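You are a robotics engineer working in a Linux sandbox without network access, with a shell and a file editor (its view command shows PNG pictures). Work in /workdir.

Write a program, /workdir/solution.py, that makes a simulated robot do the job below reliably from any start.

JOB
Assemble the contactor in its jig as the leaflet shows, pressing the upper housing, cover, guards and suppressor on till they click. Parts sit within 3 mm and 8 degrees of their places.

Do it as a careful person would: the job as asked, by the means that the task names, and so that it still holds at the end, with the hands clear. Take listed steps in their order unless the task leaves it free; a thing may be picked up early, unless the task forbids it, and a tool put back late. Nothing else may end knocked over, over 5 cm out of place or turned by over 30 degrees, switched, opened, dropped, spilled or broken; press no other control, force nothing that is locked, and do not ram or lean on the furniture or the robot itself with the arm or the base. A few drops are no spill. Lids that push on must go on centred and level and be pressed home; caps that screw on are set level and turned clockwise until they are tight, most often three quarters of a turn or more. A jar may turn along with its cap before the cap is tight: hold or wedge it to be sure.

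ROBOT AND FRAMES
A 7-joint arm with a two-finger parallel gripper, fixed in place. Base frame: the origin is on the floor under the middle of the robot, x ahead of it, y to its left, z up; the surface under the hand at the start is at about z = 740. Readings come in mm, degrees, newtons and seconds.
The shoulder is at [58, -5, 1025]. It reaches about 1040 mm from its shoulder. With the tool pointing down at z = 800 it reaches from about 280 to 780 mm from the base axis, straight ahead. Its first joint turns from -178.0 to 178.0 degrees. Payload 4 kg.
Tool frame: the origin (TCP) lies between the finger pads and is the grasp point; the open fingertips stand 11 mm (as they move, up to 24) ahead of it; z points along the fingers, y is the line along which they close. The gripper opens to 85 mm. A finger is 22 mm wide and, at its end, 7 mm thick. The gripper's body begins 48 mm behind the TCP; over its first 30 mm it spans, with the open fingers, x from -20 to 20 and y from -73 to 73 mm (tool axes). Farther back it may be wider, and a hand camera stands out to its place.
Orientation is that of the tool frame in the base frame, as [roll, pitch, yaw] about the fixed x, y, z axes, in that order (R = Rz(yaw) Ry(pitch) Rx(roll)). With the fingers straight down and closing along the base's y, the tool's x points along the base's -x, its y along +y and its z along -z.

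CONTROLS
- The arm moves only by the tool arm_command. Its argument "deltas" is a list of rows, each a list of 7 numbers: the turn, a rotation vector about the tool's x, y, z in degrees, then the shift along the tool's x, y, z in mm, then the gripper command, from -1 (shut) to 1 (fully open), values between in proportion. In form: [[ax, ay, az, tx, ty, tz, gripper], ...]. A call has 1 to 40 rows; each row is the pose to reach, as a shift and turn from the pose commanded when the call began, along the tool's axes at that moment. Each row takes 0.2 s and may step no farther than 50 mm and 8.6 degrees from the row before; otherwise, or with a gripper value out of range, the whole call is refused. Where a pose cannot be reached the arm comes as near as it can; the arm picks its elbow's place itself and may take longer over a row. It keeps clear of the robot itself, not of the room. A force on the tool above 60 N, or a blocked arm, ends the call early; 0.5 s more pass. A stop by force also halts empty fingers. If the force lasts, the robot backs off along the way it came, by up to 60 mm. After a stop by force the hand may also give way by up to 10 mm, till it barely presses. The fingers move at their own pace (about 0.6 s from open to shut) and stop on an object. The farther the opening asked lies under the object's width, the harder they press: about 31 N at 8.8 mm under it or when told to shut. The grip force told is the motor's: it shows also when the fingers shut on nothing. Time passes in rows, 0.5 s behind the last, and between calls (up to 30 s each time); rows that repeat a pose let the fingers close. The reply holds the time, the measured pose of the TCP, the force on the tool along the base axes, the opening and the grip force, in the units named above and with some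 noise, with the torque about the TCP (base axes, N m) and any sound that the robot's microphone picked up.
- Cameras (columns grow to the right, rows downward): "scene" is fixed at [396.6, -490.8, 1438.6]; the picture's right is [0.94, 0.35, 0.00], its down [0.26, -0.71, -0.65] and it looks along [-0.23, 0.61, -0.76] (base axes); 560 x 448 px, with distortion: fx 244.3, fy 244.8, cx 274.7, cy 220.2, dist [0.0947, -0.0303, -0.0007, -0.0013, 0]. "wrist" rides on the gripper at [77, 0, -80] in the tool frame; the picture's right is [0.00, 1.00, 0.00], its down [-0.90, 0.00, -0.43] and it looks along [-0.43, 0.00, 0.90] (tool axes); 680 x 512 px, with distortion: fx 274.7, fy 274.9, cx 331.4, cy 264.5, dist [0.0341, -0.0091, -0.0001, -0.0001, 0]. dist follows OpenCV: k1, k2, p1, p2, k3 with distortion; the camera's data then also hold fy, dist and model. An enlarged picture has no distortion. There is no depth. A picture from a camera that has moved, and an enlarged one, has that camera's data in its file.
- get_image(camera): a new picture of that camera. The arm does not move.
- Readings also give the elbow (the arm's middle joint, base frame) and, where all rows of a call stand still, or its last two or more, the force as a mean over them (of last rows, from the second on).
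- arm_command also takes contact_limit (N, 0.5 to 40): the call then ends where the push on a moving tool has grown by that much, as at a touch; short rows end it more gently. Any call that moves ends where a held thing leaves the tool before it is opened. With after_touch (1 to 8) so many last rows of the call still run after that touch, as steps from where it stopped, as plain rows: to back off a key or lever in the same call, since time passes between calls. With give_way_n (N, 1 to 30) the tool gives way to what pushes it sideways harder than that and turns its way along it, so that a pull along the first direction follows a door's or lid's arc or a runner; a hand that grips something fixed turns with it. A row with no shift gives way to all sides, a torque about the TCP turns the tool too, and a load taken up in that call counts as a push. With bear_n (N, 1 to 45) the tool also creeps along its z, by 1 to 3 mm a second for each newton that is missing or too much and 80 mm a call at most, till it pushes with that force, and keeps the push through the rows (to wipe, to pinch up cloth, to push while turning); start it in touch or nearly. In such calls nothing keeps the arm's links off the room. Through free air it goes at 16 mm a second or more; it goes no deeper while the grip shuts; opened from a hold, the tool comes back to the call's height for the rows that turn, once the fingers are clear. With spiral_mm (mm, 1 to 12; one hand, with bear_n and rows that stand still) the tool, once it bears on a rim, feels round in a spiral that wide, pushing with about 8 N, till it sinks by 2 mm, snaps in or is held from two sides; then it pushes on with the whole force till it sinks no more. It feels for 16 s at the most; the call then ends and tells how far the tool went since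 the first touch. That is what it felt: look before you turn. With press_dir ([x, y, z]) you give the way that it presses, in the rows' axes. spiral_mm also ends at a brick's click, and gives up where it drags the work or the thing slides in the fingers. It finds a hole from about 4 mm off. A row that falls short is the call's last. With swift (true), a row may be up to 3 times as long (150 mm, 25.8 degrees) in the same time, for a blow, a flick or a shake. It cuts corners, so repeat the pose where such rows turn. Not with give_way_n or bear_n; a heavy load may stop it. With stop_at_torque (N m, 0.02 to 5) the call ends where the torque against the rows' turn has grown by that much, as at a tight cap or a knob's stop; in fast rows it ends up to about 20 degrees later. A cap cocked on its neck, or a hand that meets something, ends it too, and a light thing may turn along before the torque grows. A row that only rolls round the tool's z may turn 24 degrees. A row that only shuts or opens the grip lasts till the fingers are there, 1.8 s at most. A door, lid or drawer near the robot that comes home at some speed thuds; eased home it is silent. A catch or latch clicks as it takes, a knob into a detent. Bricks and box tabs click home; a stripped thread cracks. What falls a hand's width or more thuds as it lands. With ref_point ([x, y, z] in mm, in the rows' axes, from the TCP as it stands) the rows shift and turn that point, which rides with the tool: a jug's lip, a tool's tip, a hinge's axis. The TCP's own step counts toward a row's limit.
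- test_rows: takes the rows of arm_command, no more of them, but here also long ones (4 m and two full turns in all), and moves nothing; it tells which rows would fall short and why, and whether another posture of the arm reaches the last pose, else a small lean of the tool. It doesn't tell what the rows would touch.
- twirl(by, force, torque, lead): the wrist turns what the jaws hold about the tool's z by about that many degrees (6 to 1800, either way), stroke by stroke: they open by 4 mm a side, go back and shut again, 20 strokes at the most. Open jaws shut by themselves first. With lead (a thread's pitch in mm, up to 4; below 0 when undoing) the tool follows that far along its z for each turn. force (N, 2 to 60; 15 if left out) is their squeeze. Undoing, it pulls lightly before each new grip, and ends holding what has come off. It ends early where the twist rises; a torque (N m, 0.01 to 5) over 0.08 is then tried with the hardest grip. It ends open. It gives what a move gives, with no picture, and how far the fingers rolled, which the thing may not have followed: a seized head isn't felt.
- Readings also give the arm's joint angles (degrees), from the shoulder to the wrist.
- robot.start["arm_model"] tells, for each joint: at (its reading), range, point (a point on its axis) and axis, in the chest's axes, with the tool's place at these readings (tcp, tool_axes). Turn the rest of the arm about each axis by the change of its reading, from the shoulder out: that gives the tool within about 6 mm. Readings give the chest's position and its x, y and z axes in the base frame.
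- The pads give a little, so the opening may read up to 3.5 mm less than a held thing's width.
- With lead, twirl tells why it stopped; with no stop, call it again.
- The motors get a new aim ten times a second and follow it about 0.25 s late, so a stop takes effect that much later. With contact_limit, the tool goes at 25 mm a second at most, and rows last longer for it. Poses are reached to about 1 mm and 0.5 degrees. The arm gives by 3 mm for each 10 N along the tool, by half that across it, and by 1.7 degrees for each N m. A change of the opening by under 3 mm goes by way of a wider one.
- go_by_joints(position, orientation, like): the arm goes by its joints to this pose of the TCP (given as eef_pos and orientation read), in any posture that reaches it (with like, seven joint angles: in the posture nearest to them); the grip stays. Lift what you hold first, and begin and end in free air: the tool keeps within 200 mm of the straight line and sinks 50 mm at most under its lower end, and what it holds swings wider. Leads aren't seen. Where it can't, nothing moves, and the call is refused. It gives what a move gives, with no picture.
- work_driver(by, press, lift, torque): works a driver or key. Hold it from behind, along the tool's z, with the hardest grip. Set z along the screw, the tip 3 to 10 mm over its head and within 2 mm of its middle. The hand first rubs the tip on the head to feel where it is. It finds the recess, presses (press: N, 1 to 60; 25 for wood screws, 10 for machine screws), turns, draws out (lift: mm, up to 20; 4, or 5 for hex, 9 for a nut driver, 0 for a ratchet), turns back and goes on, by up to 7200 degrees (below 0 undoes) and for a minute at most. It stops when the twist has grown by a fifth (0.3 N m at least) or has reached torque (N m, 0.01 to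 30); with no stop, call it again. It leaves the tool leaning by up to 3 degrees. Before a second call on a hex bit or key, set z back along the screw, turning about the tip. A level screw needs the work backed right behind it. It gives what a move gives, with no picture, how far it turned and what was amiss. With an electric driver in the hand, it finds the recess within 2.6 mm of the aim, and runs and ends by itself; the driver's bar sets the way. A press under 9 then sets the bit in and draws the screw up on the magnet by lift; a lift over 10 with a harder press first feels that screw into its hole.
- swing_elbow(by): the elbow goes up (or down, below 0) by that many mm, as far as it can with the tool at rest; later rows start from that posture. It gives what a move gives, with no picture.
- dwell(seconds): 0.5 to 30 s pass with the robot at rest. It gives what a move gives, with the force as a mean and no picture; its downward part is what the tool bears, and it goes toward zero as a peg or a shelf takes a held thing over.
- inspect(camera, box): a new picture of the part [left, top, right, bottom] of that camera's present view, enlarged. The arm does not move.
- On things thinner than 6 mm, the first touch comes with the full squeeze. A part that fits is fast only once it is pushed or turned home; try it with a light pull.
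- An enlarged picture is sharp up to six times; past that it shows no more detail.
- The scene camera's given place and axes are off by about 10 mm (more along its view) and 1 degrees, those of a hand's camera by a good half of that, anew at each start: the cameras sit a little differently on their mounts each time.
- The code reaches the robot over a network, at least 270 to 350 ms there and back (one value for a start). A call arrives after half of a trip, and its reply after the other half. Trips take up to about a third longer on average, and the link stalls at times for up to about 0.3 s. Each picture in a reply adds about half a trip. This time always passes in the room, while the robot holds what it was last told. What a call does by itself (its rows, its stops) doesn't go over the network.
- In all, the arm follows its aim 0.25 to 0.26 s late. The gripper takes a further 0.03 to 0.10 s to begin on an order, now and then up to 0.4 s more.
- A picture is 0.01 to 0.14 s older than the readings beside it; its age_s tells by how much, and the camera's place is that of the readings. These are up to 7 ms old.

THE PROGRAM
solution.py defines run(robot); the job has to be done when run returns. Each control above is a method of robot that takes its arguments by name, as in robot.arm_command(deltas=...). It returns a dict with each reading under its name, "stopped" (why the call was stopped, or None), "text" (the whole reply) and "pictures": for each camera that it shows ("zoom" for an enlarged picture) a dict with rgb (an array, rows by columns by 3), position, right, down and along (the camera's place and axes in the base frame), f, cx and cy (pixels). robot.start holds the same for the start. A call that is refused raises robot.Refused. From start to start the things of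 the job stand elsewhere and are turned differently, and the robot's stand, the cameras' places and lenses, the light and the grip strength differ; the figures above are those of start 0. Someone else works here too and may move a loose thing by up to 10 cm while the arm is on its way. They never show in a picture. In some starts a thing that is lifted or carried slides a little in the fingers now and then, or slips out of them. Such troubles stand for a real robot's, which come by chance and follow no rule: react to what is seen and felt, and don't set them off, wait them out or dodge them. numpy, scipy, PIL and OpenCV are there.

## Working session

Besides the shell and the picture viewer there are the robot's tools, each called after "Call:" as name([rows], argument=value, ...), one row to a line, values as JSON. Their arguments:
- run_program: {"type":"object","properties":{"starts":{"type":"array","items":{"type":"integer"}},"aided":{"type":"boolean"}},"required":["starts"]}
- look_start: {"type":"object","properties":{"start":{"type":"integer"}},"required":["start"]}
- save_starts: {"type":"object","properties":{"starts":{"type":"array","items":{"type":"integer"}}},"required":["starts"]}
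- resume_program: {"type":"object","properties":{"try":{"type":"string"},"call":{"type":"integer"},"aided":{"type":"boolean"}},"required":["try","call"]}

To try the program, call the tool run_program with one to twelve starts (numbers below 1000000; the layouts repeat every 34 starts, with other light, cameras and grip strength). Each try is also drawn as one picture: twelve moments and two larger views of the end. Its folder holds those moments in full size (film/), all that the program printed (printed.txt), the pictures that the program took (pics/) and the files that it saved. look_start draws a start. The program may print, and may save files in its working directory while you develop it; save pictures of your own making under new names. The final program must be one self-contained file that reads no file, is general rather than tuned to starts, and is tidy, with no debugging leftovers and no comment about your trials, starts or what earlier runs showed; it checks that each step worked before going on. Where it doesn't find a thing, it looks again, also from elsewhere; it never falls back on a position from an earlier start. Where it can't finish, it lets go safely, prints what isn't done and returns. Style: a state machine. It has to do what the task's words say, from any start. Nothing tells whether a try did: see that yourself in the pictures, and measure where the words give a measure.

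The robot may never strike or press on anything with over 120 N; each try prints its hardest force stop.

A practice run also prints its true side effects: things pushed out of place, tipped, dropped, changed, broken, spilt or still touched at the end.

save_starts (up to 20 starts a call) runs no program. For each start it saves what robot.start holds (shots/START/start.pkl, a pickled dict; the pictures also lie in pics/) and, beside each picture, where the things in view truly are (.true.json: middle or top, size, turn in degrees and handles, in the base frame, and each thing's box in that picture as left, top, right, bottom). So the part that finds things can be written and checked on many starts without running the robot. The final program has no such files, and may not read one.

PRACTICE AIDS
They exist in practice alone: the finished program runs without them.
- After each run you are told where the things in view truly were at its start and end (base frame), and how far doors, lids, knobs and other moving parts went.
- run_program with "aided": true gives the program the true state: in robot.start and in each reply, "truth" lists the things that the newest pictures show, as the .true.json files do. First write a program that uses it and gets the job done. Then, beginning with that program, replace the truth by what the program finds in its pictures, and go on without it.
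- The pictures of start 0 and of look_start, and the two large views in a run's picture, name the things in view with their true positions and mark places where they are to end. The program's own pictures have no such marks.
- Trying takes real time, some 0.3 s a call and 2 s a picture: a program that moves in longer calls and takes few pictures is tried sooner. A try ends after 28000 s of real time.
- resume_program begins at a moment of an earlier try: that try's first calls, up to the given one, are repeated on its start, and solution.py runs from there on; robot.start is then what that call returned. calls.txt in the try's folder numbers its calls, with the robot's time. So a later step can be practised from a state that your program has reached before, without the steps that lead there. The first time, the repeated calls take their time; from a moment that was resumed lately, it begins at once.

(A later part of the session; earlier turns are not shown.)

```bash
cd /workdir; cat src/1_head.py src/2_shapes.py
```

```text
"""Assemble the CK-25 contactor in its jig, in the order of the leaflet.

Every part is known by a small model of blocks. The hand camera is calibrated on the jig, and
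parts are found and measured by fitting the edges of their models to its pictures. A planner picks
grasps that are free both where a part lies and where it goes, and sets a part down in between if
it has to be righted or brought nearer. A state machine (class Job) takes each part from the
table to its seat and checks every step by sight and by touch.

Lengths are in mm, angles in degrees, forces in newtons. Poses are 4 x 4 matrices.
"""
import collections
import enum
import functools
import itertools
import math
from dataclasses import dataclass

import cv2
import numpy as np
from numpy.lib.stride_tricks import sliding_window_view
from scipy.optimize import least_squares
from scipy.spatial import ConvexHull, KDTree
from scipy.spatial.transform import Rotation


# ---------------------------------------------------------------- poses

def pose(xyz=(0, 0, 0), rx=0, ry=0, rz=0):
    T = np.eye(4)
    T[:3, :3] = Rotation.from_euler('xyz', [rx, ry, rz], degrees=True).as_matrix()
    T[:3, 3] = xyz
    return T


def inv(T):
    out = np.eye(4)
    out[:3, :3] = T[:3, :3].T
    out[:3, 3] = -T[:3, :3].T @ T[:3, 3]
    return out


def apply(T, points):
    return np.asarray(points, float) @ T[:3, :3].T + T[:3, 3]


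def shifted(T, by):
    out = T.copy()
    out[:3, 3] += by
    return out


def twisted(T, twist, about):
    """T shifted by twist[:3] and turned by the rotation vector twist[3:] (radians) about a point."""
    out = np.eye(4)
    out[:3, :3] = Rotation.from_rotvec(twist[3:]).as_matrix()
    out[:3, 3] = about + twist[:3] - out[:3, :3] @ about
    return out @ T


def turn_between(A, B):
    """The rotation vector, in the outer frame, that takes the axes of A to those of B."""
    return Rotation.from_matrix(B[:3, :3] @ A[:3, :3].T).as_rotvec(degrees=True)


def norm(v):
    return float(np.linalg.norm(v))


def unit(v):
    return v / np.maximum(np.linalg.norm(v, axis=-1, keepdims=True), 1e-9)


def wrap(angle):
    return (angle + 180) % 360 - 180


def heading(v):
    return math.degrees(math.atan2(v[1], v[0]))


UP = np.array([0.0, 0.0, 1.0])


# ---------------------------------------------------------------- models of the things

BLACK, GREY, WHITE, CREAM, COPPER, BRASS, GREEN, BLUE, STEEL, PLAIN = range(10)
FACES = ((0, 2, 3, 1), (4, 5, 7, 6), (0, 1, 5, 4), (2, 6, 7, 3), (0, 4, 6, 2), (1, 3, 7, 5))


def span(size):
    return size if isinstance(size, tuple) else (-size, size)


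def spans(size):
    """A half width gives one span about the middle; a list [from, to] gives it and its mirror image."""
    return [tuple(size), (-size[1], -size[0])] if isinstance(size, list) else [span(size)]


def blocks(x, y, z, colour, bevel=0.4, taper=(0, 0), funnel=False):
    """Blocks as (eight corners, colour, bevel). taper draws the top face in; funnel: on the inner side only."""
    def drawn_in(ends, by):
        inner = [not funnel or abs(end) < abs(other) for end, other in (ends, ends[::-1])]
        return ends, (ends[0] + by * inner[0], ends[1] - by * inner[1])

    out = []
    for xs, ys in itertools.product(spans(x), spans(y)):
        levels = zip(drawn_in(xs, taper[0]), drawn_in(ys, taper[1]), z)
        out.append((np.array([(a, b, c) for xs, ys, c in levels for b in ys for a in xs], float), colour, bevel))
    return out


def patches(x, y, z, colour=PLAIN):
    """Level rectangles (labels, mouths of pockets) as (outline, colour)."""
    return [(np.array([(a, c, z), (b, c, z), (b, d, z), (a, d, z)], float), colour)
            for (a, b), (c, d) in itertools.product(spans(x), spans(y))]


def labels(x, y, z, colour):
    """Upright rectangles on the two sides that face along y, as (outline, colour)."""
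    outline = np.array([(x, y, z[0]), (-x, y, z[0]), (-x, y, z[1]), (x, y, z[1])], float)
    return [(outline, colour), (outline * (-1, -1, 1), colour)]


def disc(x, y, z, radius, colour=PLAIN):
    a = np.linspace(0, 2 * math.pi, 12, endpoint=False)
    radius *= 1.025
    return [(np.c_[x + radius * np.cos(a), y + radius * np.sin(a), np.full(12, z)], colour)]


def stations(a, b, pitch, margin=0.0):
    """Evenly spread points on the line from a to b; with no margin, its ends are among them."""
    length = norm(b - a)
    if margin == 0:
        return np.linspace(a, b, math.ceil(length / pitch) + 1)
    if length <= 2 * margin:
        return (a + b)[None] / 2
    n = max(1, round((length - 2 * margin) / pitch))
    return a + (margin + (np.arange(n) + 0.5) / n * (length - 2 * margin))[:, None] * (b - a) / length


class Shape:
    """A thing as convex blocks, flat marks and wire, with sample points on its edges and faces."""

    def __init__(self, solids, marks=(), wires=()):
        self.corners = np.array([s[0] for s in solids])
        self.bounds = np.array([self.corners.min((0, 1)), self.corners.max((0, 1))])
        self.middle = self.bounds.mean(0)
        self.radius = norm(self.bounds[1] - self.middle)
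        self.see_through = bool(wires)
        quads = self.corners[:, FACES]
        self.normals = unit(np.cross(quads[:, :, 2] - quads[:, :, 0], quads[:, :, 3] - quads[:, :, 1]))
        self.offsets = (self.normals * quads[:, :, 0]).sum(-1)
        self.pitch = float(np.clip(self.radius / 16, 1.0, 6.0))
        self.skin = np.concatenate([self._grid(q, float(np.clip(self.radius / 20, 1.5, 7)), 0)
                                    for q in quads.reshape(-1, 4, 3)])
        self.skin = self.skin[~self.contains(self.skin, -0.3)]
        self._sample_edges([] if wires else solids, marks, wires)
        self._sample_faces(solids, marks)

    @staticmethod
    def _grid(quad, pitch, margin):
        near, far = stations(quad[0], quad[1], pitch, margin), stations(quad[3], quad[2], pitch, margin)
        far = far[np.linspace(0, len(far) - 1, len(near)).round().astype(int)]
        return np.concatenate([stations(a, b, pitch, margin) for a, b in zip(near, far)])

    def _sample_edges(self, solids, marks, wires):
        rows = []                       # point, direction, both faces' normals, bevel, wire radius
        for (corners, _, bevel), normals in zip(solids, self.normals):
            for f, g in itertools.combinations(range(6), 2):
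                ends, a, b = corners[sorted(set(FACES[f]) & set(FACES[g]))], normals[f], normals[g]
                if len(ends) == 2 and norm(ends[1] - ends[0]) > 2.2:
                    for p in stations(*ends, self.pitch, 0.8):
                        on_a, on_b, beyond = self.contains(p + [0.2 * a - 0.1 * b, 0.2 * b - 0.1 * a, 0.3 * (a + b)])
                        if not (on_a or on_b):
                            rows.append((*p, *unit(ends[1] - ends[0]), *a, *b, bevel, 0))
                        elif beyond and on_a != on_b:       # the block stands on a wider one: an inner corner
                            rows.append((*p, *unit(ends[1] - ends[0]), *(-a if on_a else a), *(-b if on_b else b), 0, 0))
        for outline, _ in marks:
            normal = unit(np.cross(outline[1] - outline[0], outline[2] - outline[1]))
            for a, b in zip(outline, np.roll(outline, -1, 0)):
                rows += [(*p, *unit(b - a), *normal, *normal, 0, 0) for p in stations(a, b, self.pitch, 0.5)]
        for line, radius in wires:
            rows += [(*(a + b) / 2, *unit(b - a), *UP, *UP, 0, side * radius)
                     for a, b in zip(line, line[1:]) for side in (-1, 1)]
        rows = np.array(rows).reshape(-1, 14)
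        self.edge, self.along, self.face_a, self.face_b = np.split(rows[:, :12], 4, 1)
        self.bevel, self.wire = rows[:, 12], rows[:, 13]

    def _sample_faces(self, solids, marks):
        rows = np.array([(*p, *normal, colour)
                         for (corners, colour, _), normals in zip(solids, self.normals)
                         for face, normal in zip(FACES, normals)
                         for p in self._grid(corners[list(face)], 1.6 * self.pitch, 0.5)]).reshape(-1, 7)
        for outline, colour in marks:
            low, high = outline.min(0), outline.max(0)
            rows[np.all((rows[:, :3] > low - 0.8) & (rows[:, :3] < high + 0.8), 1), 6] = PLAIN
            inset = np.minimum((high - low) / 2 - 0.1, 0.8)
            rows[np.all((rows[:, :3] > low + inset) & (rows[:, :3] < high - inset), 1), 6] = colour
        rows = rows[(rows[:, 6] != PLAIN) & ~self.contains(rows[:, :3] + 0.3 * rows[:, 3:6])]
        self.spot, self.spot_normal, self.spot_colour = rows[:, :3], rows[:, 3:6], rows[:, 6].astype(int)

    def contains(self, points, margin=0.0):
        depth = np.einsum('kfi,ni->nkf', self.normals, points) - self.offsets
        return (depth.max(2) < margin).any(1)

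    def hides(self, points, eye, margin=0.0):
        """Which of the points the blocks hide from the eye (all in the shape's own frame)."""
        if self.see_through or not len(points):
            return np.zeros(len(points), bool)
        planes = self.normals.transpose(1, 0, 2).reshape(-1, 3).astype(np.float32)
        offsets = (self.offsets.T.reshape(-1) + margin).astype(np.float32)
        start = (planes @ points.T.astype(np.float32) - offsets[:, None]).reshape(6, -1, len(points))
        rate = (planes @ eye.astype(np.float32) - offsets).reshape(6, -1, 1) - start
        cut = -start / np.where(np.abs(rate) < 1e-6, 1e-6, rate)
        enter = np.where(rate < -1e-6, cut, 0).max(0)
        leave = np.where(rate >= -1e-6, cut, 1).min(0)
        return (np.maximum(enter, 0) < np.minimum(leave, 1)).any(0)


def ring(radius, z):
    a = np.linspace(0, 2 * math.pi, 49)
    return np.c_[radius * np.cos(a), radius * np.sin(a), np.full(49, z)]


POLES = (-15.0, 0.0, 15.0)

JIG = Shape(blocks(65, 49.6, (0, 10), GREY, 0.6) + blocks(46.5, [27.5, 35.5], (10, 17), WHITE, 0)
            + blocks(46.5, [27.5, 35.5], (17, 20), WHITE, 0, (0, 2.4), True)
            + blocks([38.5, 46.5], 27.5, (10, 17), WHITE, 0)
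            + blocks([38.5, 46.5], 27.5, (17, 20), WHITE, 0, (2.4, 0), True),
            patches(38, (-47.5, -38.5), 10, BRASS))
LONG_RACK = Shape(blocks(16, 62, (0, 10), WHITE), [m for y in (-40, 0, 40) for m in patches(5.5, (y - 3, y + 3), 10)])
SHORT_RACK = Shape(blocks(22, 12.2, (0, 8), WHITE), patches(7.7, 4.7, 8))
LEAFLET = Shape(blocks(210, (0, 194), (0, 266), PLAIN, 0, (0, 153.6), True),
                [(apply(pose(rx=60), frame), colour) for x in itertools.pairwise((-201, -121, -41, 80.5, 201))
                 for frame, colour in patches(x, (12, 99), 0.1)])
FINGER = Shape(blocks(11, (0, 7), (-37.5, 0), PLAIN) + blocks(8, (7, 13), (-45, -7.5), PLAIN)
               + blocks(14, (0, 33), (-75, -37.5), PLAIN))
LOWER = Shape(blocks(38, 27, (0, 3), BLACK) + blocks([26.5, 38], 27, (3, 34), BLACK)
              + blocks([15, 26.5], [23.5, 27], (3, 34), BLACK) + blocks(15, [23.5, 27], (3, 12.5), BLACK)
              + blocks([26.5, 34], 23, (34, 46), BLACK, 2) + blocks([19.5, 26.5], [8.5, 12.5], (3, 44), BLACK, 1.5))
CORE = Shape(blocks(26, 8, (0, 10), GREY, 0.2) + blocks([18, 26], 8, (10, 29), GREY, 0.1)
             + blocks(7, 8, (10, 29), GREY, 0.1) + blocks([18, 26], 8, (29, 30), GREY, 0, (1.1, 1.2))
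             + blocks(7, 8, (29, 30), GREY, 0, (1.1, 1.2)))
COIL = Shape(blocks(17, 19, (0, 2), WHITE) + blocks(16, 18, (2, 17), COPPER, 1) + blocks(17, 19, (17, 19), WHITE)
             + blocks([9, 13.4], 2, (19, 22.8), WHITE, 1) + blocks(2, [9.2, 13.4], (19, 22.8), WHITE, 1),
             patches(7.5, 8.5, 19))
SPRING = Shape(blocks(15.5, 5, (0, 14), STEEL) + blocks(5, 15.5, (0, 14), STEEL)
               + blocks(11.7, 11.7, (0, 14), STEEL), wires=[(ring(14.6, z), 0.85) for z in (1, 5, 9, 13)])
CARRIER = Shape(blocks([18, 26], 8, (0, 8), GREY, 0.8) + blocks(7, 8, (0, 8), GREY, 0.8) + blocks(26, 8, (8, 16), GREY)
                + blocks(10, 21, (16, 24), CREAM, 0) + blocks(10, 21, (24, 33), CREAM, 0, (2.3, 2)),
                [m for y in POLES for m in patches(5.3, (y - 2.8, y + 2.8), 33)])
UPPER = Shape(blocks(38, 27, (0, 21), BLACK) + blocks(45, 27, (21, 30), BLACK, 0.7)
              + blocks([12, 22], [20, 24], (30, 36), BLACK, 1.3),
              [m for y in POLES for m in patches([27.6, 42.4], (y - 5.9, y + 5.9), 30)] + patches(10.8, 21.8, 30)
              + labels(26, 27, (5.3, 18.8), PLAIN))
TERMINAL = Shape(blocks((2, 14), 4.5, (0, 1), BRASS, 0, (-1, -1)) + blocks((1, 15), 5.5, (1, 17), BRASS, 0.3)
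                 + blocks((-15, 1), 4, (6.3, 9), COPPER), disc(8, 0, 17.3, 4) + disc(-11.7, 0, 9.4, 2.7))
BRIDGE = Shape(blocks(5, 2.5, (0, 8), CREAM, 0.6) + blocks(18, 4, (8, 10.4), COPPER)
               + blocks(6, 4, (10.4, 22), CREAM, 0.9))
COVER = Shape(blocks(25, [24.3, 27], (0, 22), GREY) + blocks([22, 25], 24.3, (4, 22), GREY)
              + blocks(25, 27, (22, 30), GREY, 0.8),
              patches(18, [15, 22], 30, WHITE) + patches(7.3, 4.3, 30))
GUARD = Shape(blocks(9.5, [23, 27], (0, 15), GREEN, 0.6) + blocks(9.5, [6.3, 8.7], (2, 15), GREEN)
              + blocks(9.5, 27, (15, 19), GREEN, 0.7), [m for y in POLES for m in disc(0, y, 19, 3.3)])
SUPPRESSOR = Shape(blocks(7, 4, (0, 5), PLAIN) + blocks(14, 9, (5, 20), BLUE, 1), disc(0, 0, 20.2, 2))


class Kind:
    """A kind of part: its model, its telling colour, and in how many turns about z it is the same."""

    def __init__(self, name, shape, colour=PLAIN, folds=2):
        self.name, self.shape, self.colour = name, shape, colour
        self.twins = [pose(rz=360 / folds * k) for k in range(folds)]
        if shape.see_through:
            self.twins += [T @ pose((0, 0, shape.bounds[1, 2]), rx=180) for T in self.twins]
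        self.axes = [np.arange(low + 0.5, high) for low, high in np.round(shape.bounds.T * 2) / 2]
        self.filled = np.array([shape.contains(np.array(list(itertools.product([x], *self.axes[1:]))))
                                for x in self.axes[0]]).reshape([len(a) for a in self.axes])
        cells = np.transpose([a[i] for a, i in zip(self.axes, np.nonzero(self.filled))])
        self.centre, self.bulk = cells.mean(0), cells[::len(cells) // 300 | 1]
        self.rests = self._rests()
        top = (shape.spot_colour == colour) & (shape.spot_normal[:, 2] > 0.9)
        self.colour_area = max(60, top.sum() * (1.6 * shape.pitch) ** 2)

    def _rests(self):
        """The poses in which the part can lie on a level surface; the first one is upright."""
        corners, rests = self.shape.corners.reshape(-1, 3), []
        for down in sorted(ConvexHull(corners).equations[:, :3], key=lambda n: n[2]):
            T = np.eye(4)
            T[:3, :3] = Rotation.align_vectors([-UP], [down])[0].as_matrix()
            T[:3, 3] = -np.r_[apply(T, self.centre)[:2], apply(T, corners)[:, 2].min()]
            foot = apply(T, corners)[apply(T, corners)[:, 2] < 0.05, :2]
            footing = -ConvexHull(foot).equations[:, 2].max() / apply(T, self.centre)[2]
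            if footing > 0.05 and not (rests and self.rest_of(T, rests)[1] < 12):
                rests.append(T)
        return rests

    def rest_of(self, T, rests=None):
        """The number of the rest that a pose is nearest to, and by how many degrees it is tilted from it."""
        likeness = [max(T[2, :3] @ (rest @ twin)[2, :3] for twin in self.twins) for rest in rests or self.rests]
        return int(np.argmax(likeness)), math.degrees(math.acos(min(1.0, max(likeness))))

    def turns(self, step, rest=0):
        """The turns about the vertical that it takes to try every look of the part."""
        round_, folds = self.shape.see_through, len(self.twins)
        return [pose(rz=a) for a in range(0, (1 if round_ else 360 // folds) if rest == 0 else 360, step)]


KINDS = {kind.name: kind for kind in (
    Kind('lower housing', LOWER), Kind('core', CORE), Kind('coil', COIL, COPPER),
    Kind('spring', SPRING, folds=12), Kind('carrier', CARRIER, CREAM), Kind('upper housing', UPPER),
    Kind('terminal', TERMINAL, COPPER, 1), Kind('bridge', BRIDGE, COPPER), Kind('cover', COVER),
    Kind('guard', GUARD, GREEN), Kind('suppressor', SUPPRESSOR, BLUE))}


@dataclass(eq=False)
class Thing:
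    """A part as last seen."""
    kind: Kind
    pose: np.ndarray
    score: float = 0.0

    @property
    def middle(self):
        return apply(self.pose, self.kind.shape.middle)

    @property
    def body(self):
        return self.kind.shape, self.pose

    @property
    def upright(self):
        rest, tilt = self.kind.rest_of(self.pose)
        return rest == 0 and tilt < 2

    def overlaps(self, other):
        """Whether two sightings claim the same room."""
        if norm(self.middle - other.middle) > self.kind.shape.radius + other.kind.shape.radius:
            return False
        for a, b in ((self, other), (other, self)):
            points = apply(inv(b.pose) @ a.pose, a.kind.shape.skin[::8])
            if np.mean(np.all((points > b.kind.shape.bounds[0] - 1) & (points < b.kind.shape.bounds[1] + 1), 1)) > 0.25:
                return True
        return False


def fingertip(opening):
    """How far the fingertips stand ahead of the TCP."""
    return np.sqrt(57.15 ** 2 - (opening / 2 - 5.5) ** 2) - 32.9


def fingers(tool, opening):
    return [(FINGER, tool @ pose(rz=side) @ pose((0, opening / 2, fingertip(opening)))) for side in (0, 180)]
```

```bash
cd /workdir; cat src/3_vision.py
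```

```text
# ---------------------------------------------------------------- measuring in pictures

# Per colour: the middle and the spread of log brightness, log red/green and log green/blue, against the table.
COLOURS = np.array([[-1.9, 0.0, 0.0, 0.75, 0.25, 0.25], [-0.6, -0.05, -0.08, 0.3, 0.09, 0.1],
                    [0.0, 0.0, 0.02, 0.25, 0.07, 0.08], [-0.2, 0.03, 0.2, 0.35, 0.07, 0.09],
                    [-0.6, 0.55, 0.6, 0.6, 0.25, 0.4], [-0.35, 0.13, 0.8, 0.5, 0.11, 0.45],
                    [-0.5, -0.8, 0.4, 0.6, 0.4, 0.25], [-0.9, -0.55, -0.6, 0.6, 0.35, 0.3],
                    [-0.3, 0.0, 0.0, 0.45, 0.1, 0.12]], np.float32)
ON_TABLE = (30, 30, 0.25, 0.25, 0.25, 30)       # how far a fit may stray: shifts, then turns
FREE = (30, 30, 30, 30, 30, 30)
FAINT_EDGE = 0.03
TABLE, TABLE_SLACK = 740.0, 5.0


class View:
    """One enlarged picture with the pose of the camera (x right, y down, z ahead) that took it."""

    def __init__(self, picture, camera, cast, hand=()):
        self.rgb, self.camera, self.hand = picture['rgb'], camera, list(hand)
        self.f, self.centre = picture['f'], np.array([picture['cx'], picture['cy']])
        self.size = np.array(self.rgb.shape[1::-1])
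        self.log = np.log(cv2.GaussianBlur(self.rgb.astype(np.float32), (0, 0), 0.7) + 25)
        self.white = (cast * np.percentile(self.rgb[::4, ::4, 1], 85)).astype(np.float32)

    @property
    def eye(self):
        return self.camera[:3, 3]

    def project(self, points):
        q = (points - self.eye) @ self.camera[:3, :3]
        return q[..., :2] / np.maximum(q[..., 2:], 1) * self.f + self.centre

    def shows(self, points, margin=3):
        uv = self.project(points)
        return np.all((uv > margin) & (uv < self.size - 1 - margin), -1)

    def scale(self, point):
        """Pixels per mm at a point."""
        return self.f / max((point - self.eye) @ self.camera[:3, 2], 1)

    def on_level(self, uv, z):
        ray = np.concatenate([(uv - self.centre) / self.f, np.ones(np.shape(uv)[:-1] + (1,))], -1)
        ray = ray @ self.camera[:3, :3].T
        return self.eye + ray * (z - self.eye[2]) / ray[..., 2:]

    def swung(self, T, source, target):
        """The pose T, swung about the eye from the direction of one point to that of another."""
        axis = np.cross(unit(source - self.eye), unit(target - self.eye))
        return twisted(T, np.r_[0, 0, 0, unit(axis) * math.asin(norm(axis))], self.eye)

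    def sample(self, image, points):
        uv = self.project(points).astype(np.float32).reshape(len(points), -1, 2)
        values = cv2.remap(image, uv[..., 0], uv[..., 1], cv2.INTER_LINEAR, borderMode=cv2.BORDER_REPLICATE)
        return values.reshape(points.shape[:-1] + image.shape[2:])

    def likeness(self, rgb):
        """How much each pixel looks like each colour, from 0 to 1 (colours first)."""
        c = np.log((rgb + 6) / self.white)
        features = np.stack([c[..., 1], c[..., 0] - c[..., 1], c[..., 1] - c[..., 2]], -1)
        return np.stack([np.exp(-0.5 * np.square(np.square((features - k[:3]) / k[3:]).sum(-1) / 2.5))
                         for k in COLOURS])

    def colours(self):
        return self.likeness(cv2.GaussianBlur(self.rgb.astype(np.float32), (0, 0), 0.8))

    def lines(self):
        """A mask of the clear edges in the picture, one pixel wide."""
        gx, gy = ((cv2.Sobel(self.log, -1, *order) * 250).astype(np.int16) for order in ((1, 0), (0, 1)))
        return cv2.Canny(gx, gy, 2000 * FAINT_EDGE, 4000 * FAINT_EDGE, L2gradient=True) > 0


def hidden(view, points, blockers):
    out = ~view.shows(points)
    rays = unit(points - view.eye)
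    for shape, T in view.hand + list(blockers):
        centre = apply(T, shape.middle) - view.eye
        near = ~out & (centre @ centre - np.square(rays @ centre) < (shape.radius + 1) ** 2)
        if near.any():
            back = inv(T)
            out[near] = shape.hides(apply(back, points[near]), apply(back, view.eye), 0.1)
    return out


def visible_edges(view, shape, T, blockers=(), every=1):
    """Points on the edges in sight: place, direction, direction across (as seen) and weight."""
    eye = apply(inv(T), view.eye)
    point, along, a, b, bevel, wire = (v[::every] for v in (shape.edge, shape.along, shape.face_a,
                                                            shape.face_b, shape.bevel, shape.wire))
    sight = unit(eye - point)
    across = np.cross(sight, along)
    foreshortening = np.linalg.norm(across, axis=1)
    across = unit(across)
    facing_a, facing_b = (sight * a).sum(1), (sight * b).sum(1)
    outline = facing_a * facing_b < 0
    out_a, out_b = (across * a).sum(1), (across * b).sum(1)
    cut = np.where(outline, np.where(np.abs(out_a) < np.abs(out_b), out_a, out_b), (out_a + out_b) / 2)
    seen = (foreshortening > 0.35) & ((np.maximum(facing_a, facing_b) > 0.1) | (wire != 0))
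    seen[seen] = ~shape.hides((point + 0.25 * (a + b))[seen], eye)
    point = apply(T, point + (wire - bevel * cut)[:, None] * across)
    seen[seen] = ~hidden(view, (point + 0.5 * (a + b) @ T[:3, :3].T)[seen], blockers)
    weight = np.where(outline | (np.abs(a - b).sum(1) == 0), 1.0, 0.3) * foreshortening
    return point[seen], along[seen] @ T[:3, :3].T, across[seen] @ T[:3, :3].T, weight[seen]


def visible_spots(view, shape, T, blockers=(), every=1):
    """Points on the faces in sight: place, colour and weight."""
    eye = apply(inv(T), view.eye)
    point, normal = shape.spot[::every], shape.spot_normal[::every]
    facing = (unit(eye - point) * normal).sum(1)
    point = point + 0.3 * normal
    seen = facing > 0.25
    seen[seen] = ~shape.hides(point[seen], eye)
    point = apply(T, point)
    seen[seen] = ~hidden(view, point[seen], blockers)
    return point[seen], shape.spot_colour[::every][seen], facing[seen]


class Edges:
    """The steps in brightness or colour that a picture has near each visible edge of a model."""

    def __init__(self, view, shape, T, reach, blockers=()):
        self.point, along, self.across, self.weight = visible_edges(view, shape, T, blockers)
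        self.pixel = 1 / view.scale(apply(T, shape.middle))
        step = max(0.6 * self.pixel, reach / 20)
        count = int(reach / step) + 3
        self.offset = np.zeros((len(self.point), 2 * count - 3))
        self.strength = self.offset.copy()
        if not len(self.point):
            return
        offsets = np.arange(-count, count + 1) * step
        lengthwise = np.linspace(-0.4, 0.4, 3) * shape.pitch
        grid = (self.point[:, None, None] + offsets[:, None, None] * self.across[:, None, None]
                + lengthwise[:, None] * along[:, None, None])
        profile = view.sample(view.log, grid).mean(2)
        slope = np.sqrt(np.square(profile[:, 2:] - profile[:, :-2]).mean(2))
        before, here, after = slope[:, :-2], slope[:, 1:-1], slope[:, 2:]
        peak = (here >= before) & (here > after) & (here > FAINT_EDGE / 2)
        fraction = 0.5 * (before - after) / np.minimum(before - 2 * here + after, -1e-9)
        self.offset = offsets[2:-2] + np.clip(fraction, -0.5, 0.5) * step
        self.strength = np.where(peak, here / (here + 2 * FAINT_EDGE), 0)

    def nearest(self, expected, spread):
        """The likeliest step for each point: its offset and how much it counts."""
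        merit = self.strength * np.exp(-0.5 * np.square((self.offset - expected[:, None]) / spread))
        rows, best = np.arange(len(merit)), merit.argmax(1)
        return self.offset[rows, best], merit[rows, best] * self.weight

    def jacobian(self, about):
        return np.c_[self.across, np.cross(self.point - about, self.across)]


def stiffness(slack, axes):
    """The weight that holds a twist near zero, from its slack along and about the given axes."""
    rotate = np.kron(np.eye(2), axes)
    return rotate @ np.diag(1 / np.square(np.r_[slack[:3], np.radians(slack[3:])])) @ rotate.T


def fit(views, shape, T, slack=ON_TABLE, axes=np.eye(3), blockers=(), reach=2.5, anchor=None):
    """Draw the pose T onto the edges in the pictures; slack tells how far it may stray from the anchor."""
    anchor = T if anchor is None else anchor
    prior = stiffness(slack, axes)
    for reach in (reach, reach / 2, reach / 3):
        about = apply(T, shape.middle)
        found = [Edges(view, shape, T, max(reach, 2.5 / view.scale(about)), blockers) for view in views]
        if sum(len(edges.point) for edges in found) < 10:
            break
        strayed = np.r_[about - apply(anchor, shape.middle), np.radians(turn_between(anchor, T))]
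        twist = np.zeros(6)
        for share in (0.7, 0.5, 0.35, 0.25):
            left, right = prior.copy(), -prior @ strayed
            for edges in found:
                J, spread = edges.jacobian(about), max(share * reach, 0.2, 0.8 * edges.pixel)
                offset, weight = edges.nearest(J @ twist, spread)
                left += J.T * weight @ J / (4 * spread ** 2)
                right += J.T * weight @ offset / (4 * spread ** 2)
            twist = np.linalg.solve(left, right)
        T = twisted(T, twist, about)
    return T


def agreement(view, shape, T, blockers=()):
    """How well the picture bears out the edges and the colours of a model, from 0 to 1 each."""
    spread = max(0.35, 1.0 / view.scale(apply(T, shape.middle)))
    edges = Edges(view, shape, T, 3 * spread, blockers)
    if len(edges.point) < 10:
        return 0.0, 0.0
    edge = edges.nearest(np.zeros(len(edges.point)), spread)[1].sum() / edges.weight.sum()
    if shape.see_through:
        edge = min(1.0, 1.15 * edge)        # thin bright wire shows only part of its edges
    point, colour, weight = visible_spots(view, shape, T, blockers)
    if len(point) < 4:
        return edge, edge
    u, v = view.project(point).round().astype(int).T
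    like = view.colours[colour, v, u] * weight
    shares = [(like[colour == c].sum(), weight[colour == c].sum()) for c in set(colour)]
    return edge, sum(a / b ** 0.5 for a, b in shares) / sum(b ** 0.5 for _, b in shares)


class Window:
    """A small copy of a picture round a point, as layers: edges in twelve directions, then the colours."""

    def __init__(self, view, shape, centre, within, known=()):
        self.view, self.shape, self.centre = view, shape, centre
        self.zoom = min(1.0, 1 / (float(np.clip(shape.radius / 20, 0.8, 2.2)) * view.scale(centre)))
        self.slide = int(within * view.scale(centre) * self.zoom) + 1
        half = self.slide + int(1.5 * (shape.radius + 8) * view.scale(centre) * self.zoom)
        self.origin = view.project(centre) - half / self.zoom

        def shrunk(image):
            return cv2.warpAffine(cv2.GaussianBlur(image.astype(np.float32), (0, 0), 0.45 / self.zoom),
                                  self.zoom * np.c_[np.eye(2), -self.origin], (2 * half + 1,) * 2,
                                  borderMode=cv2.BORDER_REPLICATE)

        rgb = shrunk(view.rgb)
        gx, gy = (cv2.Sobel(np.log(rgb + 25), -1, *order) / 4 for order in ((1, 0), (0, 1)))
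        total = np.sqrt((gx * gx + gy * gy).mean(2)) + 1e-6
        strength, colours = total ** 2 / (total ** 2 + (3 * FAINT_EDGE) ** 2), view.likeness(rgb)
        if known:           # what the known things account for counts less
            strength *= 1 - 0.8 * shrunk(distance_from_edges(view, known, known) < 0.9 / self.zoom)
            colours *= 1 - 0.6 * shrunk(distance_from(view, [body for body in known if body[0] is shape]) < 2)
        layers = []
        for angle in np.arange(12) * math.pi / 12:
            part = np.sqrt(np.square(gx * math.cos(angle) + gy * math.sin(angle)).mean(2))
            layers.append(cv2.GaussianBlur((part / total) ** 8 * strength, (0, 0), 0.8) * 1.3)
        self.patches = sliding_window_view(np.concatenate([layers, colours]), (2 * self.slide + 1,) * 2, (1, 2))

    def scores(self, T, blockers=(), turns=(np.eye(4),)):
        """For each turn of the pose T, how well the model matches as it slides over the window."""
        view = self.view
        point, along, _, weight = visible_edges(view, self.shape, T, blockers, 2)
        spot, colour, facing = visible_spots(view, self.shape, T, blockers, 4)
        facing = facing / np.sqrt(np.bincount(colour, facing)[colour]) if len(spot) else facing
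        trust = min(1.0, weight.sum() * self.shape.pitch / (3 * self.shape.radius)) ** 0.5     # a small outline fits anywhere
        weight = np.r_[0.75 * trust * weight / weight.sum(), 0.25 * facing / facing.sum()].astype(np.float32)
        for turn in turns:
            uv = view.project(apply(turn, np.r_[point, spot]))
            run = view.project(apply(turn, point + along)) - uv[:len(point)]
            layer = np.r_[np.round(np.arctan2(run[:, 0], -run[:, 1]) * 12 / math.pi).astype(int) % 12, 12 + colour]
            corner = np.round((uv - self.origin) * self.zoom).astype(int) - self.slide
            u, v = np.clip(corner, 0, self.patches.shape[1] - 1).T
            yield np.tensordot(weight, self.patches[layer, v, u], 1)

    def search(self, poses, blockers=(), keep=1, spins=(0,), level=True):
        """The best matches, as (score, pose), of the poses spun about the vertical or else the line of sight."""
        view = self.view
        axis = UP if level else unit(view.eye - self.centre)
        turns = [twisted(np.eye(4), np.r_[0, 0, 0, math.radians(spin) * axis], self.centre) for spin in spins]
        found = []
        for T in poses:
            score, turn = max(zip(self.scores(T, blockers, turns), turns), key=lambda pair: pair[0].max())
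            shift = (np.array(np.unravel_index(score.argmax(), score.shape)[::-1]) - self.slide) / self.zoom
            middle = apply(turn @ T, self.shape.middle)
            moved = view.on_level(view.project(middle) + shift, middle[2])
            found.append((score.max(), shifted(turn @ T, moved - middle) if level else view.swung(turn @ T, middle, moved)))
        return sorted(found, key=lambda pair: -pair[0])[:keep]


def search(view, shape, poses, within, blockers=(), keep=1, spins=(0,)):
    centre = np.mean([apply(T, shape.middle) for T in poses], 0)
    return Window(view, shape, centre, within).search(poses, blockers, keep, spins)


def calibrate(shots, mount, jig):
    """The camera's mount on the tool and the jig's pose, from pictures of the jig: (tool pose, view) each."""
    corners = np.array(list(itertools.product((-50, 50), (-40, 40), (10, 20))), float)
    sightings = []
    for tool, view in shots:
        view.camera = tool @ mount
        T = search(view, JIG, [jig], 32)[0][1]
        T = fit([view], JIG, fit([view], JIG, T, FREE, reach=4), FREE, reach=1.5)
        if agreement(view, JIG, T)[0] > 0.33:
            sightings.append((tool, apply(inv(view.camera) @ T, corners)))
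    if len(sightings) < 4:
        return None

    def poses(x):
        return mount @ pose(x[:3], *x[3:6]), pose((*jig[:2, 3] + x[6:8], TABLE + x[8]), rz=heading(jig[:, 0]) + x[9])

    def misfit(x):
        on_tool, T = poses(x)
        expected = np.array([apply(inv(tool @ on_tool) @ T, corners) for tool, _ in sightings])
        seen = np.array([points for _, points in sightings])
        return np.r_[(np.cross(unit(seen), expected) / 0.3).ravel() / 2, x / [8, 8, 8, 2, 2, 2, 30, 30, TABLE_SLACK, 10]]

    best = least_squares(misfit, np.zeros(10), loss='soft_l1')
    return (*poses(best.x), 0.6 * math.sqrt(3 * np.mean(np.square(best.fun[:-10]))))


def distance_from(view, bodies):
    """For each pixel, how many pixels away the nearest of the bodies shows."""
    free = np.ones(view.size[::-1], np.uint8)
    for shape, T in bodies:
        corners = apply(T, shape.corners)
        ahead = ((corners - view.eye) @ view.camera[:3, 2]).min(1) > 5
        for outline in np.round(view.project(corners[ahead])).astype(np.int32):
            cv2.fillConvexPoly(free, cv2.convexHull(outline), 0)
    return cv2.distanceTransform(free, cv2.DIST_L2, 3)


def distance_from_edges(view, bodies, blockers):
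    """For each pixel, how many pixels away the nearest edge of the bodies shows."""
    free = np.ones(view.size[::-1], np.uint8)
    for shape, T in bodies:
        point, along = visible_edges(view, shape, T, [body for body in blockers if body[1] is not T])[:2]
        strokes = view.project(point[:, None] + [[-0.7], [0.7]] * along[:, None] * shape.pitch)
        cv2.polylines(free, list(np.round(strokes).astype(np.int32)), False, 0)
    return cv2.distanceTransform(free, cv2.DIST_L2, 3)


def completeness(view, shape, T, others):
    """The share of the picture's edges, on and round a model, that the model accounts for."""
    scale = view.scale(apply(T, shape.middle))
    away = distance_from(view, [(shape, T)])
    lines = view.lines & (away < 7 * scale) & ((away == 0) | (distance_from(view, view.hand + others) > 2 + scale))
    on_edge = distance_from_edges(view, [(shape, T)], others)[lines] < 1.1 + 0.25 * scale
    return (2 * on_edge.sum() + (away[lines] < 1.5 + 0.5 * scale).sum()) / (3 * lines.sum() + 3)


def grade(views, shape, T, blockers=()):
    """How well the pictures bear out a thing that is held or built in, from 0 to 1."""
    return float(np.mean([np.dot(agreement(view, shape, T, blockers), (0.75, 0.25)) for view in views]))


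def merit(views, shape, T, others):
    """How well a loose part explains the pictures, from 0 to 1; a part that is mostly hidden counts less."""
    points = apply(T, shape.skin[::12])
    shown = np.array([1.001 - hidden(view, points + 1.5 * unit(view.eye - points), others).mean() for view in views])
    scores = [0.65 * grade([view], shape, T, others) + 0.35 * completeness(view, shape, T, others) for view in views]
    return min(1, 0.25 + np.sort(shown)[-2:].mean()) * float(np.average(scores, weights=shown ** 2))


def best(things):
    return max(things, key=lambda thing: thing.score)


def polish(views, kind, T, slack, others, judge=merit, axes=np.eye(3), stride=2.0):
    """Fit the pose T to the pictures, starting also from either side of it, for as long as that does better."""
    def fitted(start):
        pose_ = fit(views, kind.shape, start, slack, axes, others, anchor=T)
        return Thing(kind, pose_, judge(views, kind.shape, pose_, others))

    found = fitted(T)
    ways = [way for way in found.pose[:3, :3].T if np.abs(way @ axes) @ np.minimum(slack[:3], 2) > 1.2]
    for _ in range(3):
        other = best([found] + [fitted(shifted(found.pose, side * stride * way)) for way in ways for side in (-1, 1)])
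        found, gain = other, other.score - found.score
        if gain < 0.01:
            break
    return found


def match(views, kind, poses, within, others):
    """The best sighting of a part that lies level in about one of the poses."""
    found = [Thing(kind, poses[0])]
    for score, T in search(views[0], kind.shape, poses, within, others, 2, (-5, 0, 5)):
        if score > 0.2:
            T = fit(views, kind.shape, T, blockers=others)
            found.append(Thing(kind, T, merit(views, kind.shape, T, others)))
    found = best(found)
    return polish(views, kind, found.pose, ON_TABLE, others) if found.score > 0.42 else found


def lying(kind, place, level, rest):
    """Poses of a part in one of its rests, turned every way, with its middle over a place."""
    poses = [turn @ kind.rests[rest] for turn in kind.turns(15, rest)]
    return [shifted(T, np.r_[place[:2] - apply(T, kind.shape.middle)[:2], level]) for T in poses]


def tumbled(kind, middle, sight):
    """Poses of a part that show each of its sides along a line of sight."""
    height = np.linspace(-1, 1, 162)[1:-1]
    sides = np.c_[np.sqrt(1 - height ** 2)[:, None] * np.c_[np.cos(2.4 * np.arange(160)), np.sin(2.4 * np.arange(160))], height]
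    poses = []
    for side in sides[[side[0] >= max((twin[0, :3] @ side for twin in kind.twins)) - 0.01 for side in sides]]:
        T = np.eye(4)
        T[:3, :3] = Rotation.align_vectors([sight], [side])[0].as_matrix()
        poses.append(shifted(T, middle - apply(T, kind.shape.middle)))
    return poses


def triangulated(windows, T):
    """The pose T, as the first window shows it, moved along the line of sight to where the others match best."""
    middle = apply(T, windows[0].shape.middle)
    shifts = np.arange(-40, 41)[:, None] * unit(middle - windows[0].view.eye)
    total = 0
    for window in windows:
        centred = window.view.swung(T, middle, window.centre)
        uv = (window.view.project(middle + shifts) - window.view.project(window.centre)) * window.zoom + window.slide
        scores = cv2.dilate(next(window.scores(centred)), np.ones((3, 3), np.uint8))
        total = total + cv2.remap(scores, uv[None].astype(np.float32), None, cv2.INTER_LINEAR)[0]
    return total.max(), shifted(T, shifts[total.argmax()])


def match_freely(views, kind, middle, within, others, hints):
    """The sightings of a part that may lie tilted in any way, near a point or about as the hints tell."""
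    shape, reach = kind.shape, max(3.0, kind.shape.radius / 10)
    windows, rough = [Window(view, shape, middle, within, others) for view in views], []
    for i, window in enumerate(windows):
        poses = tumbled(kind, middle, unit(window.view.eye - middle))
        rough += [triangulated(windows[i:] + windows[:i], T)
                  for _, T in window.search(poses, (), 40, range(0, 360, 8), level=False)]
    found = []
    for T in hints + [T for _, T in sorted(rough, key=lambda pair: -pair[0])[:14]]:
        T = fit(views, shape, fit(views, shape, T, FREE, blockers=others, reach=1.5 * reach), FREE, blockers=others, reach=reach)
        found.append(Thing(kind, T, merit(views, shape, T, others)))
    return [polish(views, kind, thing.pose, FREE, others) for thing in sorted(found, key=lambda thing: -thing.score)[:3]]


def peaks(image, width, floor, apart, most):
    """The highest spots of an image, smoothed over width, that lie apart from each other."""
    image = cv2.GaussianBlur(image.astype(np.float32), (0, 0), width / 2.5)
    found = []
    while len(found) < most and image.max() > floor:
        v, u = np.unravel_index(image.argmax(), image.shape)
        found.append(np.array([u, v], float))
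        cv2.circle(image, (int(u), int(v)), int(apart), 0, -1)
    return found


def clues(view, kind, level, free, by_colour):
    """Places in the free part of a picture where a part may lie: patches of its colour, or any outline."""
    scale = view.scale(view.on_level(view.size / 2, level))
    brush = np.ones((2 * int(3 * scale) + 1,) * 2, np.uint8)
    blobs = cv2.dilate((view.lines & free).astype(np.uint8), brush)
    cv2.drawContours(blobs, cv2.findContours(blobs, cv2.RETR_EXTERNAL, cv2.CHAIN_APPROX_SIMPLE)[0], -1, 1, -1)
    blobs = (cv2.erode(blobs, brush) > 0) & free
    width = kind.colour_area ** 0.5 if by_colour else 1.2 * kind.shape.radius
    found = peaks(view.colours[kind.colour] * blobs if by_colour else blobs, scale * width, 0.2,
                  scale * kind.shape.radius * 0.9, 10)
    return [view.on_level(uv, level + kind.shape.bounds[1, 2] * 0.6) for uv in found]


def in_sight(view, thing):
    return not hidden(view, apply(thing.pose, thing.kind.shape.corners.reshape(-1, 3)), ()).any()


def find_jig(view):
    """The jig's pose in a wide picture, found from its yellow label; None if it is not there."""
    found, label = (0.4, None), (0, 43, 0)
    for uv in peaks(view.colours[BRASS], 12, 0.1, 30, 12):
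        place = np.r_[view.on_level(uv, TABLE + 10)[:2], TABLE]
        if norm(place[:2]) < 900:
            poses = [pose(place, rz=yaw) @ pose(label) for yaw in range(0, 360, 6)]
            T = fit([view], JIG, search(view, JIG, poses, 30)[0][1], (30, 30, 10, 0.3, 0.3, 30), reach=5)
            found = max(found, (grade([view], JIG, T), T), key=lambda pair: pair[0])
    return found[1]
```

```bash
cd /workdir; cat src/4_bench.py src/6_arm.py
```

```text
# ---------------------------------------------------------------- the bench and the order of work

@dataclass(frozen=True)
class Step:
    """One part to put in: the step whose part takes it (None: the jig) and its seat in that part's frame."""
    kind: Kind
    host: int | None
    seat: np.ndarray
    entry: float            # how far above the seat the part meets the first rim
    click: bool = False


def step(name, host, xyz, entry, turn=0, click=False):
    return Step(KINDS[name], host, pose(xyz, rz=turn), entry, click)


STEPS = [step('lower housing', None, (0, 0, 10), 10), step('core', 0, (0, 0, 3), 43), step('coil', 1, (0, 0, 10), 20),
         step('spring', 2, (0, 0, 19), 4), step('carrier', 0, (0, 0, 38.5), 8),
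         step('upper housing', 0, (0, 0, 36), 43, click=True),
         *(step('terminal', 5, (27 * side, y * side, 24), 6, 90 - 90 * side) for side in (1, -1) for y in POLES),
         *(step('bridge', 4, (0, y, 25), 8) for y in POLES),
         step('cover', 5, (0, 0, 30), 10, click=True),
         *(step('guard', 5, (35.5 * side, 0, 30), 11, click=True) for side in (1, -1)),
         step('suppressor', 15, (0, 0, 25), 5, click=True)]

WORK_AREA = np.array([[-480, -420], [396, 330]])        # in the jig's frame
SURVEY_ORDER = ('guard', 'suppressor', 'carrier', 'terminal', 'bridge', 'coil', 'upper housing', 'lower housing',
                'cover', 'core', 'spring')
CLEAR, LIKELY, FAINT = 0.62, 0.52, 0.38                 # scores of sightings
SEATED = (1.5, 1.5, 0.3, 0.5, 0.5, 3)                   # how far a part may stray from its seat


class Bench:
    """What is known of the table: its fixtures, the loose parts and the parts that are in place."""

    def __init__(self, jig):
        self.jig, self.level = jig, jig[2, 3]
        self.fixtures = [(JIG, jig), (LONG_RACK, jig @ pose((265, -50, 0))), (SHORT_RACK, jig @ pose((0, 120, 0))),
                         (LEAFLET, jig @ pose((0, 185, 0)))]
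        self.seated, self.sighted = [], []

    def find_leaflet(self, view):
        poses = [self.fixtures[-1][1] @ pose(rz=a) for a in range(-8, 9)]
        self.fixtures[-1] = LEAFLET, search(view, LEAFLET, poses, 50)[0][1]
        self.measure_leaflet([view])

    def measure_leaflet(self, views):
        self.fixtures[-1] = LEAFLET, fit(views, *self.fixtures[-1], reach=6)

    def needed(self, kind):
        return sum(step.kind is kind for step in STEPS[len(self.seated):])

    def loose(self, kind=None):
        """The likeliest sightings, as many of each kind as are still needed."""
        kinds = [kind] if kind else KINDS.values()
        return [t for kind in kinds for t in [t for t in self.sighted if t.kind is kind][:self.needed(kind)]]

    def missing(self, kind, score):
        """How many parts of a kind have no sighting with more than that score."""
        return self.needed(kind) - sum(thing.score > score for thing in self.loose(kind))

    def fixed(self):
        return self.fixtures + [thing.body for thing in self.seated]

    def bodies(self, but=None):
        return self.fixed() + [thing.body for thing in self.loose() if thing is not but]

    def known(self, score=CLEAR):
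        return self.fixed() + [thing.body for thing in self.loose() if thing.score > score]

    def possible(self, thing):
        """Whether a sighting lies in the work area, above the table and not inside something that is fixed."""
        points, place = apply(thing.pose, thing.kind.bulk), apply(inv(self.jig), thing.middle)[:2]
        near = [(shape, T) for shape, T in self.fixed()
                if norm(apply(T, shape.middle) - thing.middle) < shape.radius + thing.kind.shape.radius]
        return (all(shape.contains(apply(inv(T), points), -0.3).mean() < 0.35 for shape, T in near)
                and points[:, 2].min() > self.level - 4 and np.all((place > WORK_AREA[0]) & (place < WORK_AREA[1])))

    def on_assembly(self, thing):
        return np.all(np.abs(apply(inv(self.jig), thing.middle)[:2]) < (55, 40))

    def add(self, things):
        """Take in sightings; of two that claim the same room, the better one stays."""
        kept = []
        for thing in sorted(self.sighted + things, key=lambda thing: -thing.score):
            if thing.score > FAINT and not any(thing.overlaps(other) for other in kept):
                kept.append(thing)
        self.sighted = kept

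    def forget(self, thing):
        self.sighted = [other for other in self.sighted if other is not thing]

    def doubt(self, view):
        """Drop the sightings that a new picture does not bear out."""
        for thing in [thing for thing in self.sighted if in_sight(view, thing)]:
            self.forget(thing)
            if merit([view], *thing.body, self.known()) > max(thing.score - 0.15, LIKELY):
                self.add([thing])

    def read(self, views):
        """Look through pictures for the parts that are missing: upright ones first, then fallen ones."""
        areas = []
        for view in views:
            pixels = np.stack(np.meshgrid(*(np.arange(n) for n in view.size)), -1)
            place = apply(inv(self.jig), view.on_level(pixels, self.level))[..., :2]
            areas.append(np.all((place > WORK_AREA[0]) & (place < WORK_AREA[1]), -1))
        for (upright, enough), by_colour in itertools.product(((True, CLEAR), (False, LIKELY)), (True, False)):
            for kind, (view, area) in itertools.product((KINDS[name] for name in SURVEY_ORDER), zip(views, areas)):
                if self.missing(kind, enough) and (kind.colour != PLAIN or not by_colour):
                    known = self.known(enough)
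                    free = area & (distance_from(view, known + view.hand) > 6)
                    found = [match([view], kind, lying(kind, place, self.level, rest), 0.4 * kind.shape.radius + 6, known)
                             for place in clues(view, kind, self.level, free, by_colour)
                             for rest in ([0] if upright else range(1, len(kind.rests)))]
                    self.add([thing for thing in found if self.possible(thing)])

    def identify(self, views, place, within):
        """The best account of what lies near a place: a missing part in one of its rests, or the next one tilted."""
        kind, known, found = self.step.kind, self.known(), []
        if place[2] < self.level + 45:
            found = [match(views, other, lying(other, place, self.level, rest), within, known)
                     for other in KINDS.values() if other is kind or self.missing(other, CLEAR)
                     for rest in range(len(other.rests))]
        hints = [thing.pose for thing in found if thing.kind is kind]
        found = best([Thing(kind, pose(place))] + [thing for thing in found if self.possible(thing)])
        tilted = [] if found.score > 0.72 else match_freely(views, kind, place, within, known, hints)
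        return best([found] + [thing for thing in tilted
                               if self.possible(thing) and thing.score > max(found.score, LIKELY + 0.04) + 0.03])

    @property
    def step(self):
        return STEPS[len(self.seated)]

    def host(self):
        return self.fixtures[0] if self.step.host is None else self.seated[self.step.host].body

    def seat(self):
        """Where the next part goes."""
        return self.host()[1] @ self.step.seat

    def see_seated(self, views, seat):
        """The next part as it sits in its seat; None if the pictures do not show it there."""
        found = polish(views, self.step.kind, seat, SEATED, self.fixed(), grade, stride=1)
        return found if found.score > LIKELY and norm(found.pose[:3, 3] - seat[:3, 3]) < 2.5 else None

    def measure_host(self, view, blockers):
        """Follow the part that is to take the next one, as it may have shifted within its play."""
        if self.step.host is not None:
            host = self.seated[self.step.host]
            blockers = blockers + [body for body in self.fixed() if body[1] is not host.pose]
            host.pose = fit([view], *host.body, (0.5, 0.5, 0.1, 0.1, 0.1, 0.6), blockers=blockers, reach=1.5)

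    def top(self):
        """The height of the assembly."""
        return max(apply(T, shape.bounds)[:, 2].max() for shape, T in [self.fixtures[0]] + [t.body for t in self.seated])

    def floor(self):
        """The height that is clear of every loose part, wherever it may have been moved."""
        heights = [step.kind.shape.bounds[1, 2] for step in STEPS[len(self.seated) + 1:]]
        return self.level + max(heights + [20]) + 9

    def clearings(self, thing):
        """The three roomiest places on the table that lie handy to the arm."""
        skins = np.concatenate([apply(T, shape.skin[::25])[:, :2] for shape, T in self.bodies(but=thing)])
        places = [apply(self.jig, (x, y, 0)) for x in range(-280, 281, 20) for y in range(-220, 101, 20)]
        merits = [min(np.linalg.norm(skins - p[:2], axis=1).min(), 80 + thing.kind.shape.radius)
                  - 0.25 * abs(norm(p[:2]) - 510) - 0.03 * norm(p - thing.middle) for p in places]
        chosen = []
        for i in np.argsort(merits)[::-1]:
            if all(norm(places[i] - other) > 90 for other in chosen):
                chosen.append(places[i])
        return chosen[:3]


# ---------------------------------------------------------------- the arm and its camera

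SIDEWAYS_GIVE = 0.15        # mm for each newton


class Arm:
    """Moves the tool through poses in the base frame and keeps the last readings."""

    def __init__(self, robot):
        self.robot, self.opening, self.clicked = robot, robot.start['gripper_width'], False
        self._note(robot.start)

    def _note(self, reply):
        self.tool = pose(reply['eef_pos'], *reply['orientation'])
        self.width, self.joints = reply['gripper_width'], reply['joint angles']
        self.force = np.array(reply.get('mean force', reply['wrist_force']))
        self.stopped = reply.get('stopped')
        heard = ' '.join(line for line in reply.get('text', '').splitlines() if line.startswith('heard'))
        self.clicked = self.clicked or 'snap' in heard or 'click' in heard

    def rest(self, seconds=0.5):
        self._note(self.robot.dwell(seconds=seconds))

    def go(self, poses, **options):
        """Pass through the poses; False if the arm was stopped on the way or fell short."""
        while poses:
            steps = [inv(self.tool) @ T for T in poses[:40]]
            rows = [[*turn_between(np.eye(4), T), *T[:3, 3], min(self.opening / 42.5 - 1, 1)] for T in steps]
            rows = list(itertools.takewhile(lambda row: norm(row[:3]) < 150, rows))
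            self._note(self.robot.arm_command(deltas=np.round(rows, 3).tolist(), **options))
            last, poses = poses[len(rows) - 1], poses[len(rows):]
            if self.stopped or (not options and (norm(last[:3, 3] - self.tool[:3, 3]) > 9
                                                 or norm(turn_between(last, self.tool)) > 3)):
                return False
            if poses:
                poses = between(self.tool, poses[0], 48, 8.3) + poses[1:]
        return True

    def go_by_joints(self, T):
        """Go to a pose in the usual posture, with the elbow up."""
        like = [heading(wrist_of(T)), 25, 0, 90, 0, 65, twist_of(T)]
        angles = Rotation.from_matrix(T[:3, :3]).as_euler('xyz', degrees=True)
        self._note(self.robot.go_by_joints(position=T[:3, 3].tolist(), orientation=angles.tolist(), like=like))

    def grip(self, opening):
        self.opening = opening
        self.go([self.tool])

    def glide(self, goal, limit=None):
        """Go straight and steadily to a pose; with a limit, False if a push of that much stopped the tool."""
        guard = {'contact_limit': limit} if limit else {}
        return self.go(between(self.tool, goal, 2 if limit else 12) + [goal] * 2, give_way_n=30, **guard)

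    def settle(self, goal, within=0.4):
        """Go to a pose nearby, and correct until the tool stands over it as closely as it can."""
        for attempt in range(7):
            off = (inv(goal) @ self.tool)[:3, 3]
            if norm(off[:2]) < within + 0.05 * attempt and abs(off[2]) < 1.5 and norm(turn_between(goal, self.tool)) < 0.7:
                break
            if not self.glide(shifted(goal, goal[:3, :2] @ off[:2] * (0.3 if norm(off[:2]) < 1.5 else 0))):
                return False
        return True

    def bear(self, force, rows=5, **options):
        """Push straight down with a force."""
        self.go([self.tool] * rows, bear_n=force, press_dir=(-self.tool[2, :3]).tolist(), **options)

    def relax(self):
        """Ease off until the tool only just rests on what it touches."""
        for _ in range(3):
            if self.force[2] > 5:
                self.bear(2, 8)
            elif norm(self.force[:2]) > 4:
                self.glide(shifted(self.tool, np.r_[SIDEWAYS_GIVE * self.force[:2], 0]))


class Eye:
    """The hand camera."""

    def __init__(self, robot, arm):
        self.robot, self.arm, self.lens = robot, arm, robot.start['pictures']['wrist']
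        camera = np.eye(4)
        camera[:3] = np.transpose([self.lens[key] for key in ('right', 'down', 'along', 'position')])
        self.mount, self.cast = inv(arm.tool) @ camera, None

    def vantage(self, point, distance, yaw, pitch, aside):
        """The tool pose from which the camera sees a point so far off, and aside degrees above its middle."""
        T = tool_pose((0, 0, 0), yaw, pitch)
        return shifted(T, point - apply(T @ self.mount @ pose(rx=aside), (0, 0, distance)))

    def picture(self, box):
        """An enlarged picture of a part of the camera's view."""
        self.arm.rest()
        picture = self.robot.inspect(camera='wrist', box=[int(v) for v in box])['pictures']['zoom']
        if self.cast is None:
            table = np.percentile(picture['rgb'].reshape(-1, 3), 75, axis=0)
            self.cast = table / table[1]
        return View(picture, self.arm.tool @ self.mount, self.cast, fingers(self.arm.tool, self.arm.width))

    def look(self, points):
        """An enlarged picture that just holds the points."""
        seen = apply(inv(self.arm.tool @ self.mount), points)
        uv = seen[:, :2] / np.maximum(seen[:, 2:], 20) * self.lens['f'] + (self.lens['cx'], self.lens['cy'])
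        size = np.array(self.lens['rgb'].shape[1::-1])
        low, high = np.clip(uv.min(0), 0, size), np.clip(uv.max(0), 0, size)
        half = size / 2 * np.clip(((high - low) / size).max(), 1 / 6, 1)
        middle = np.clip((low + high) / 2, half, size - half)
        return self.picture([*middle - half, *middle + half])


def around(shape, T, margin=0.0):
    """The corners of a box that holds a body, with a level margin."""
    corners = apply(T, list(itertools.product(*shape.bounds.T)))
    return np.concatenate([corners + (x, y, 0) for x in (-margin, margin) for y in (-margin, margin)])
```

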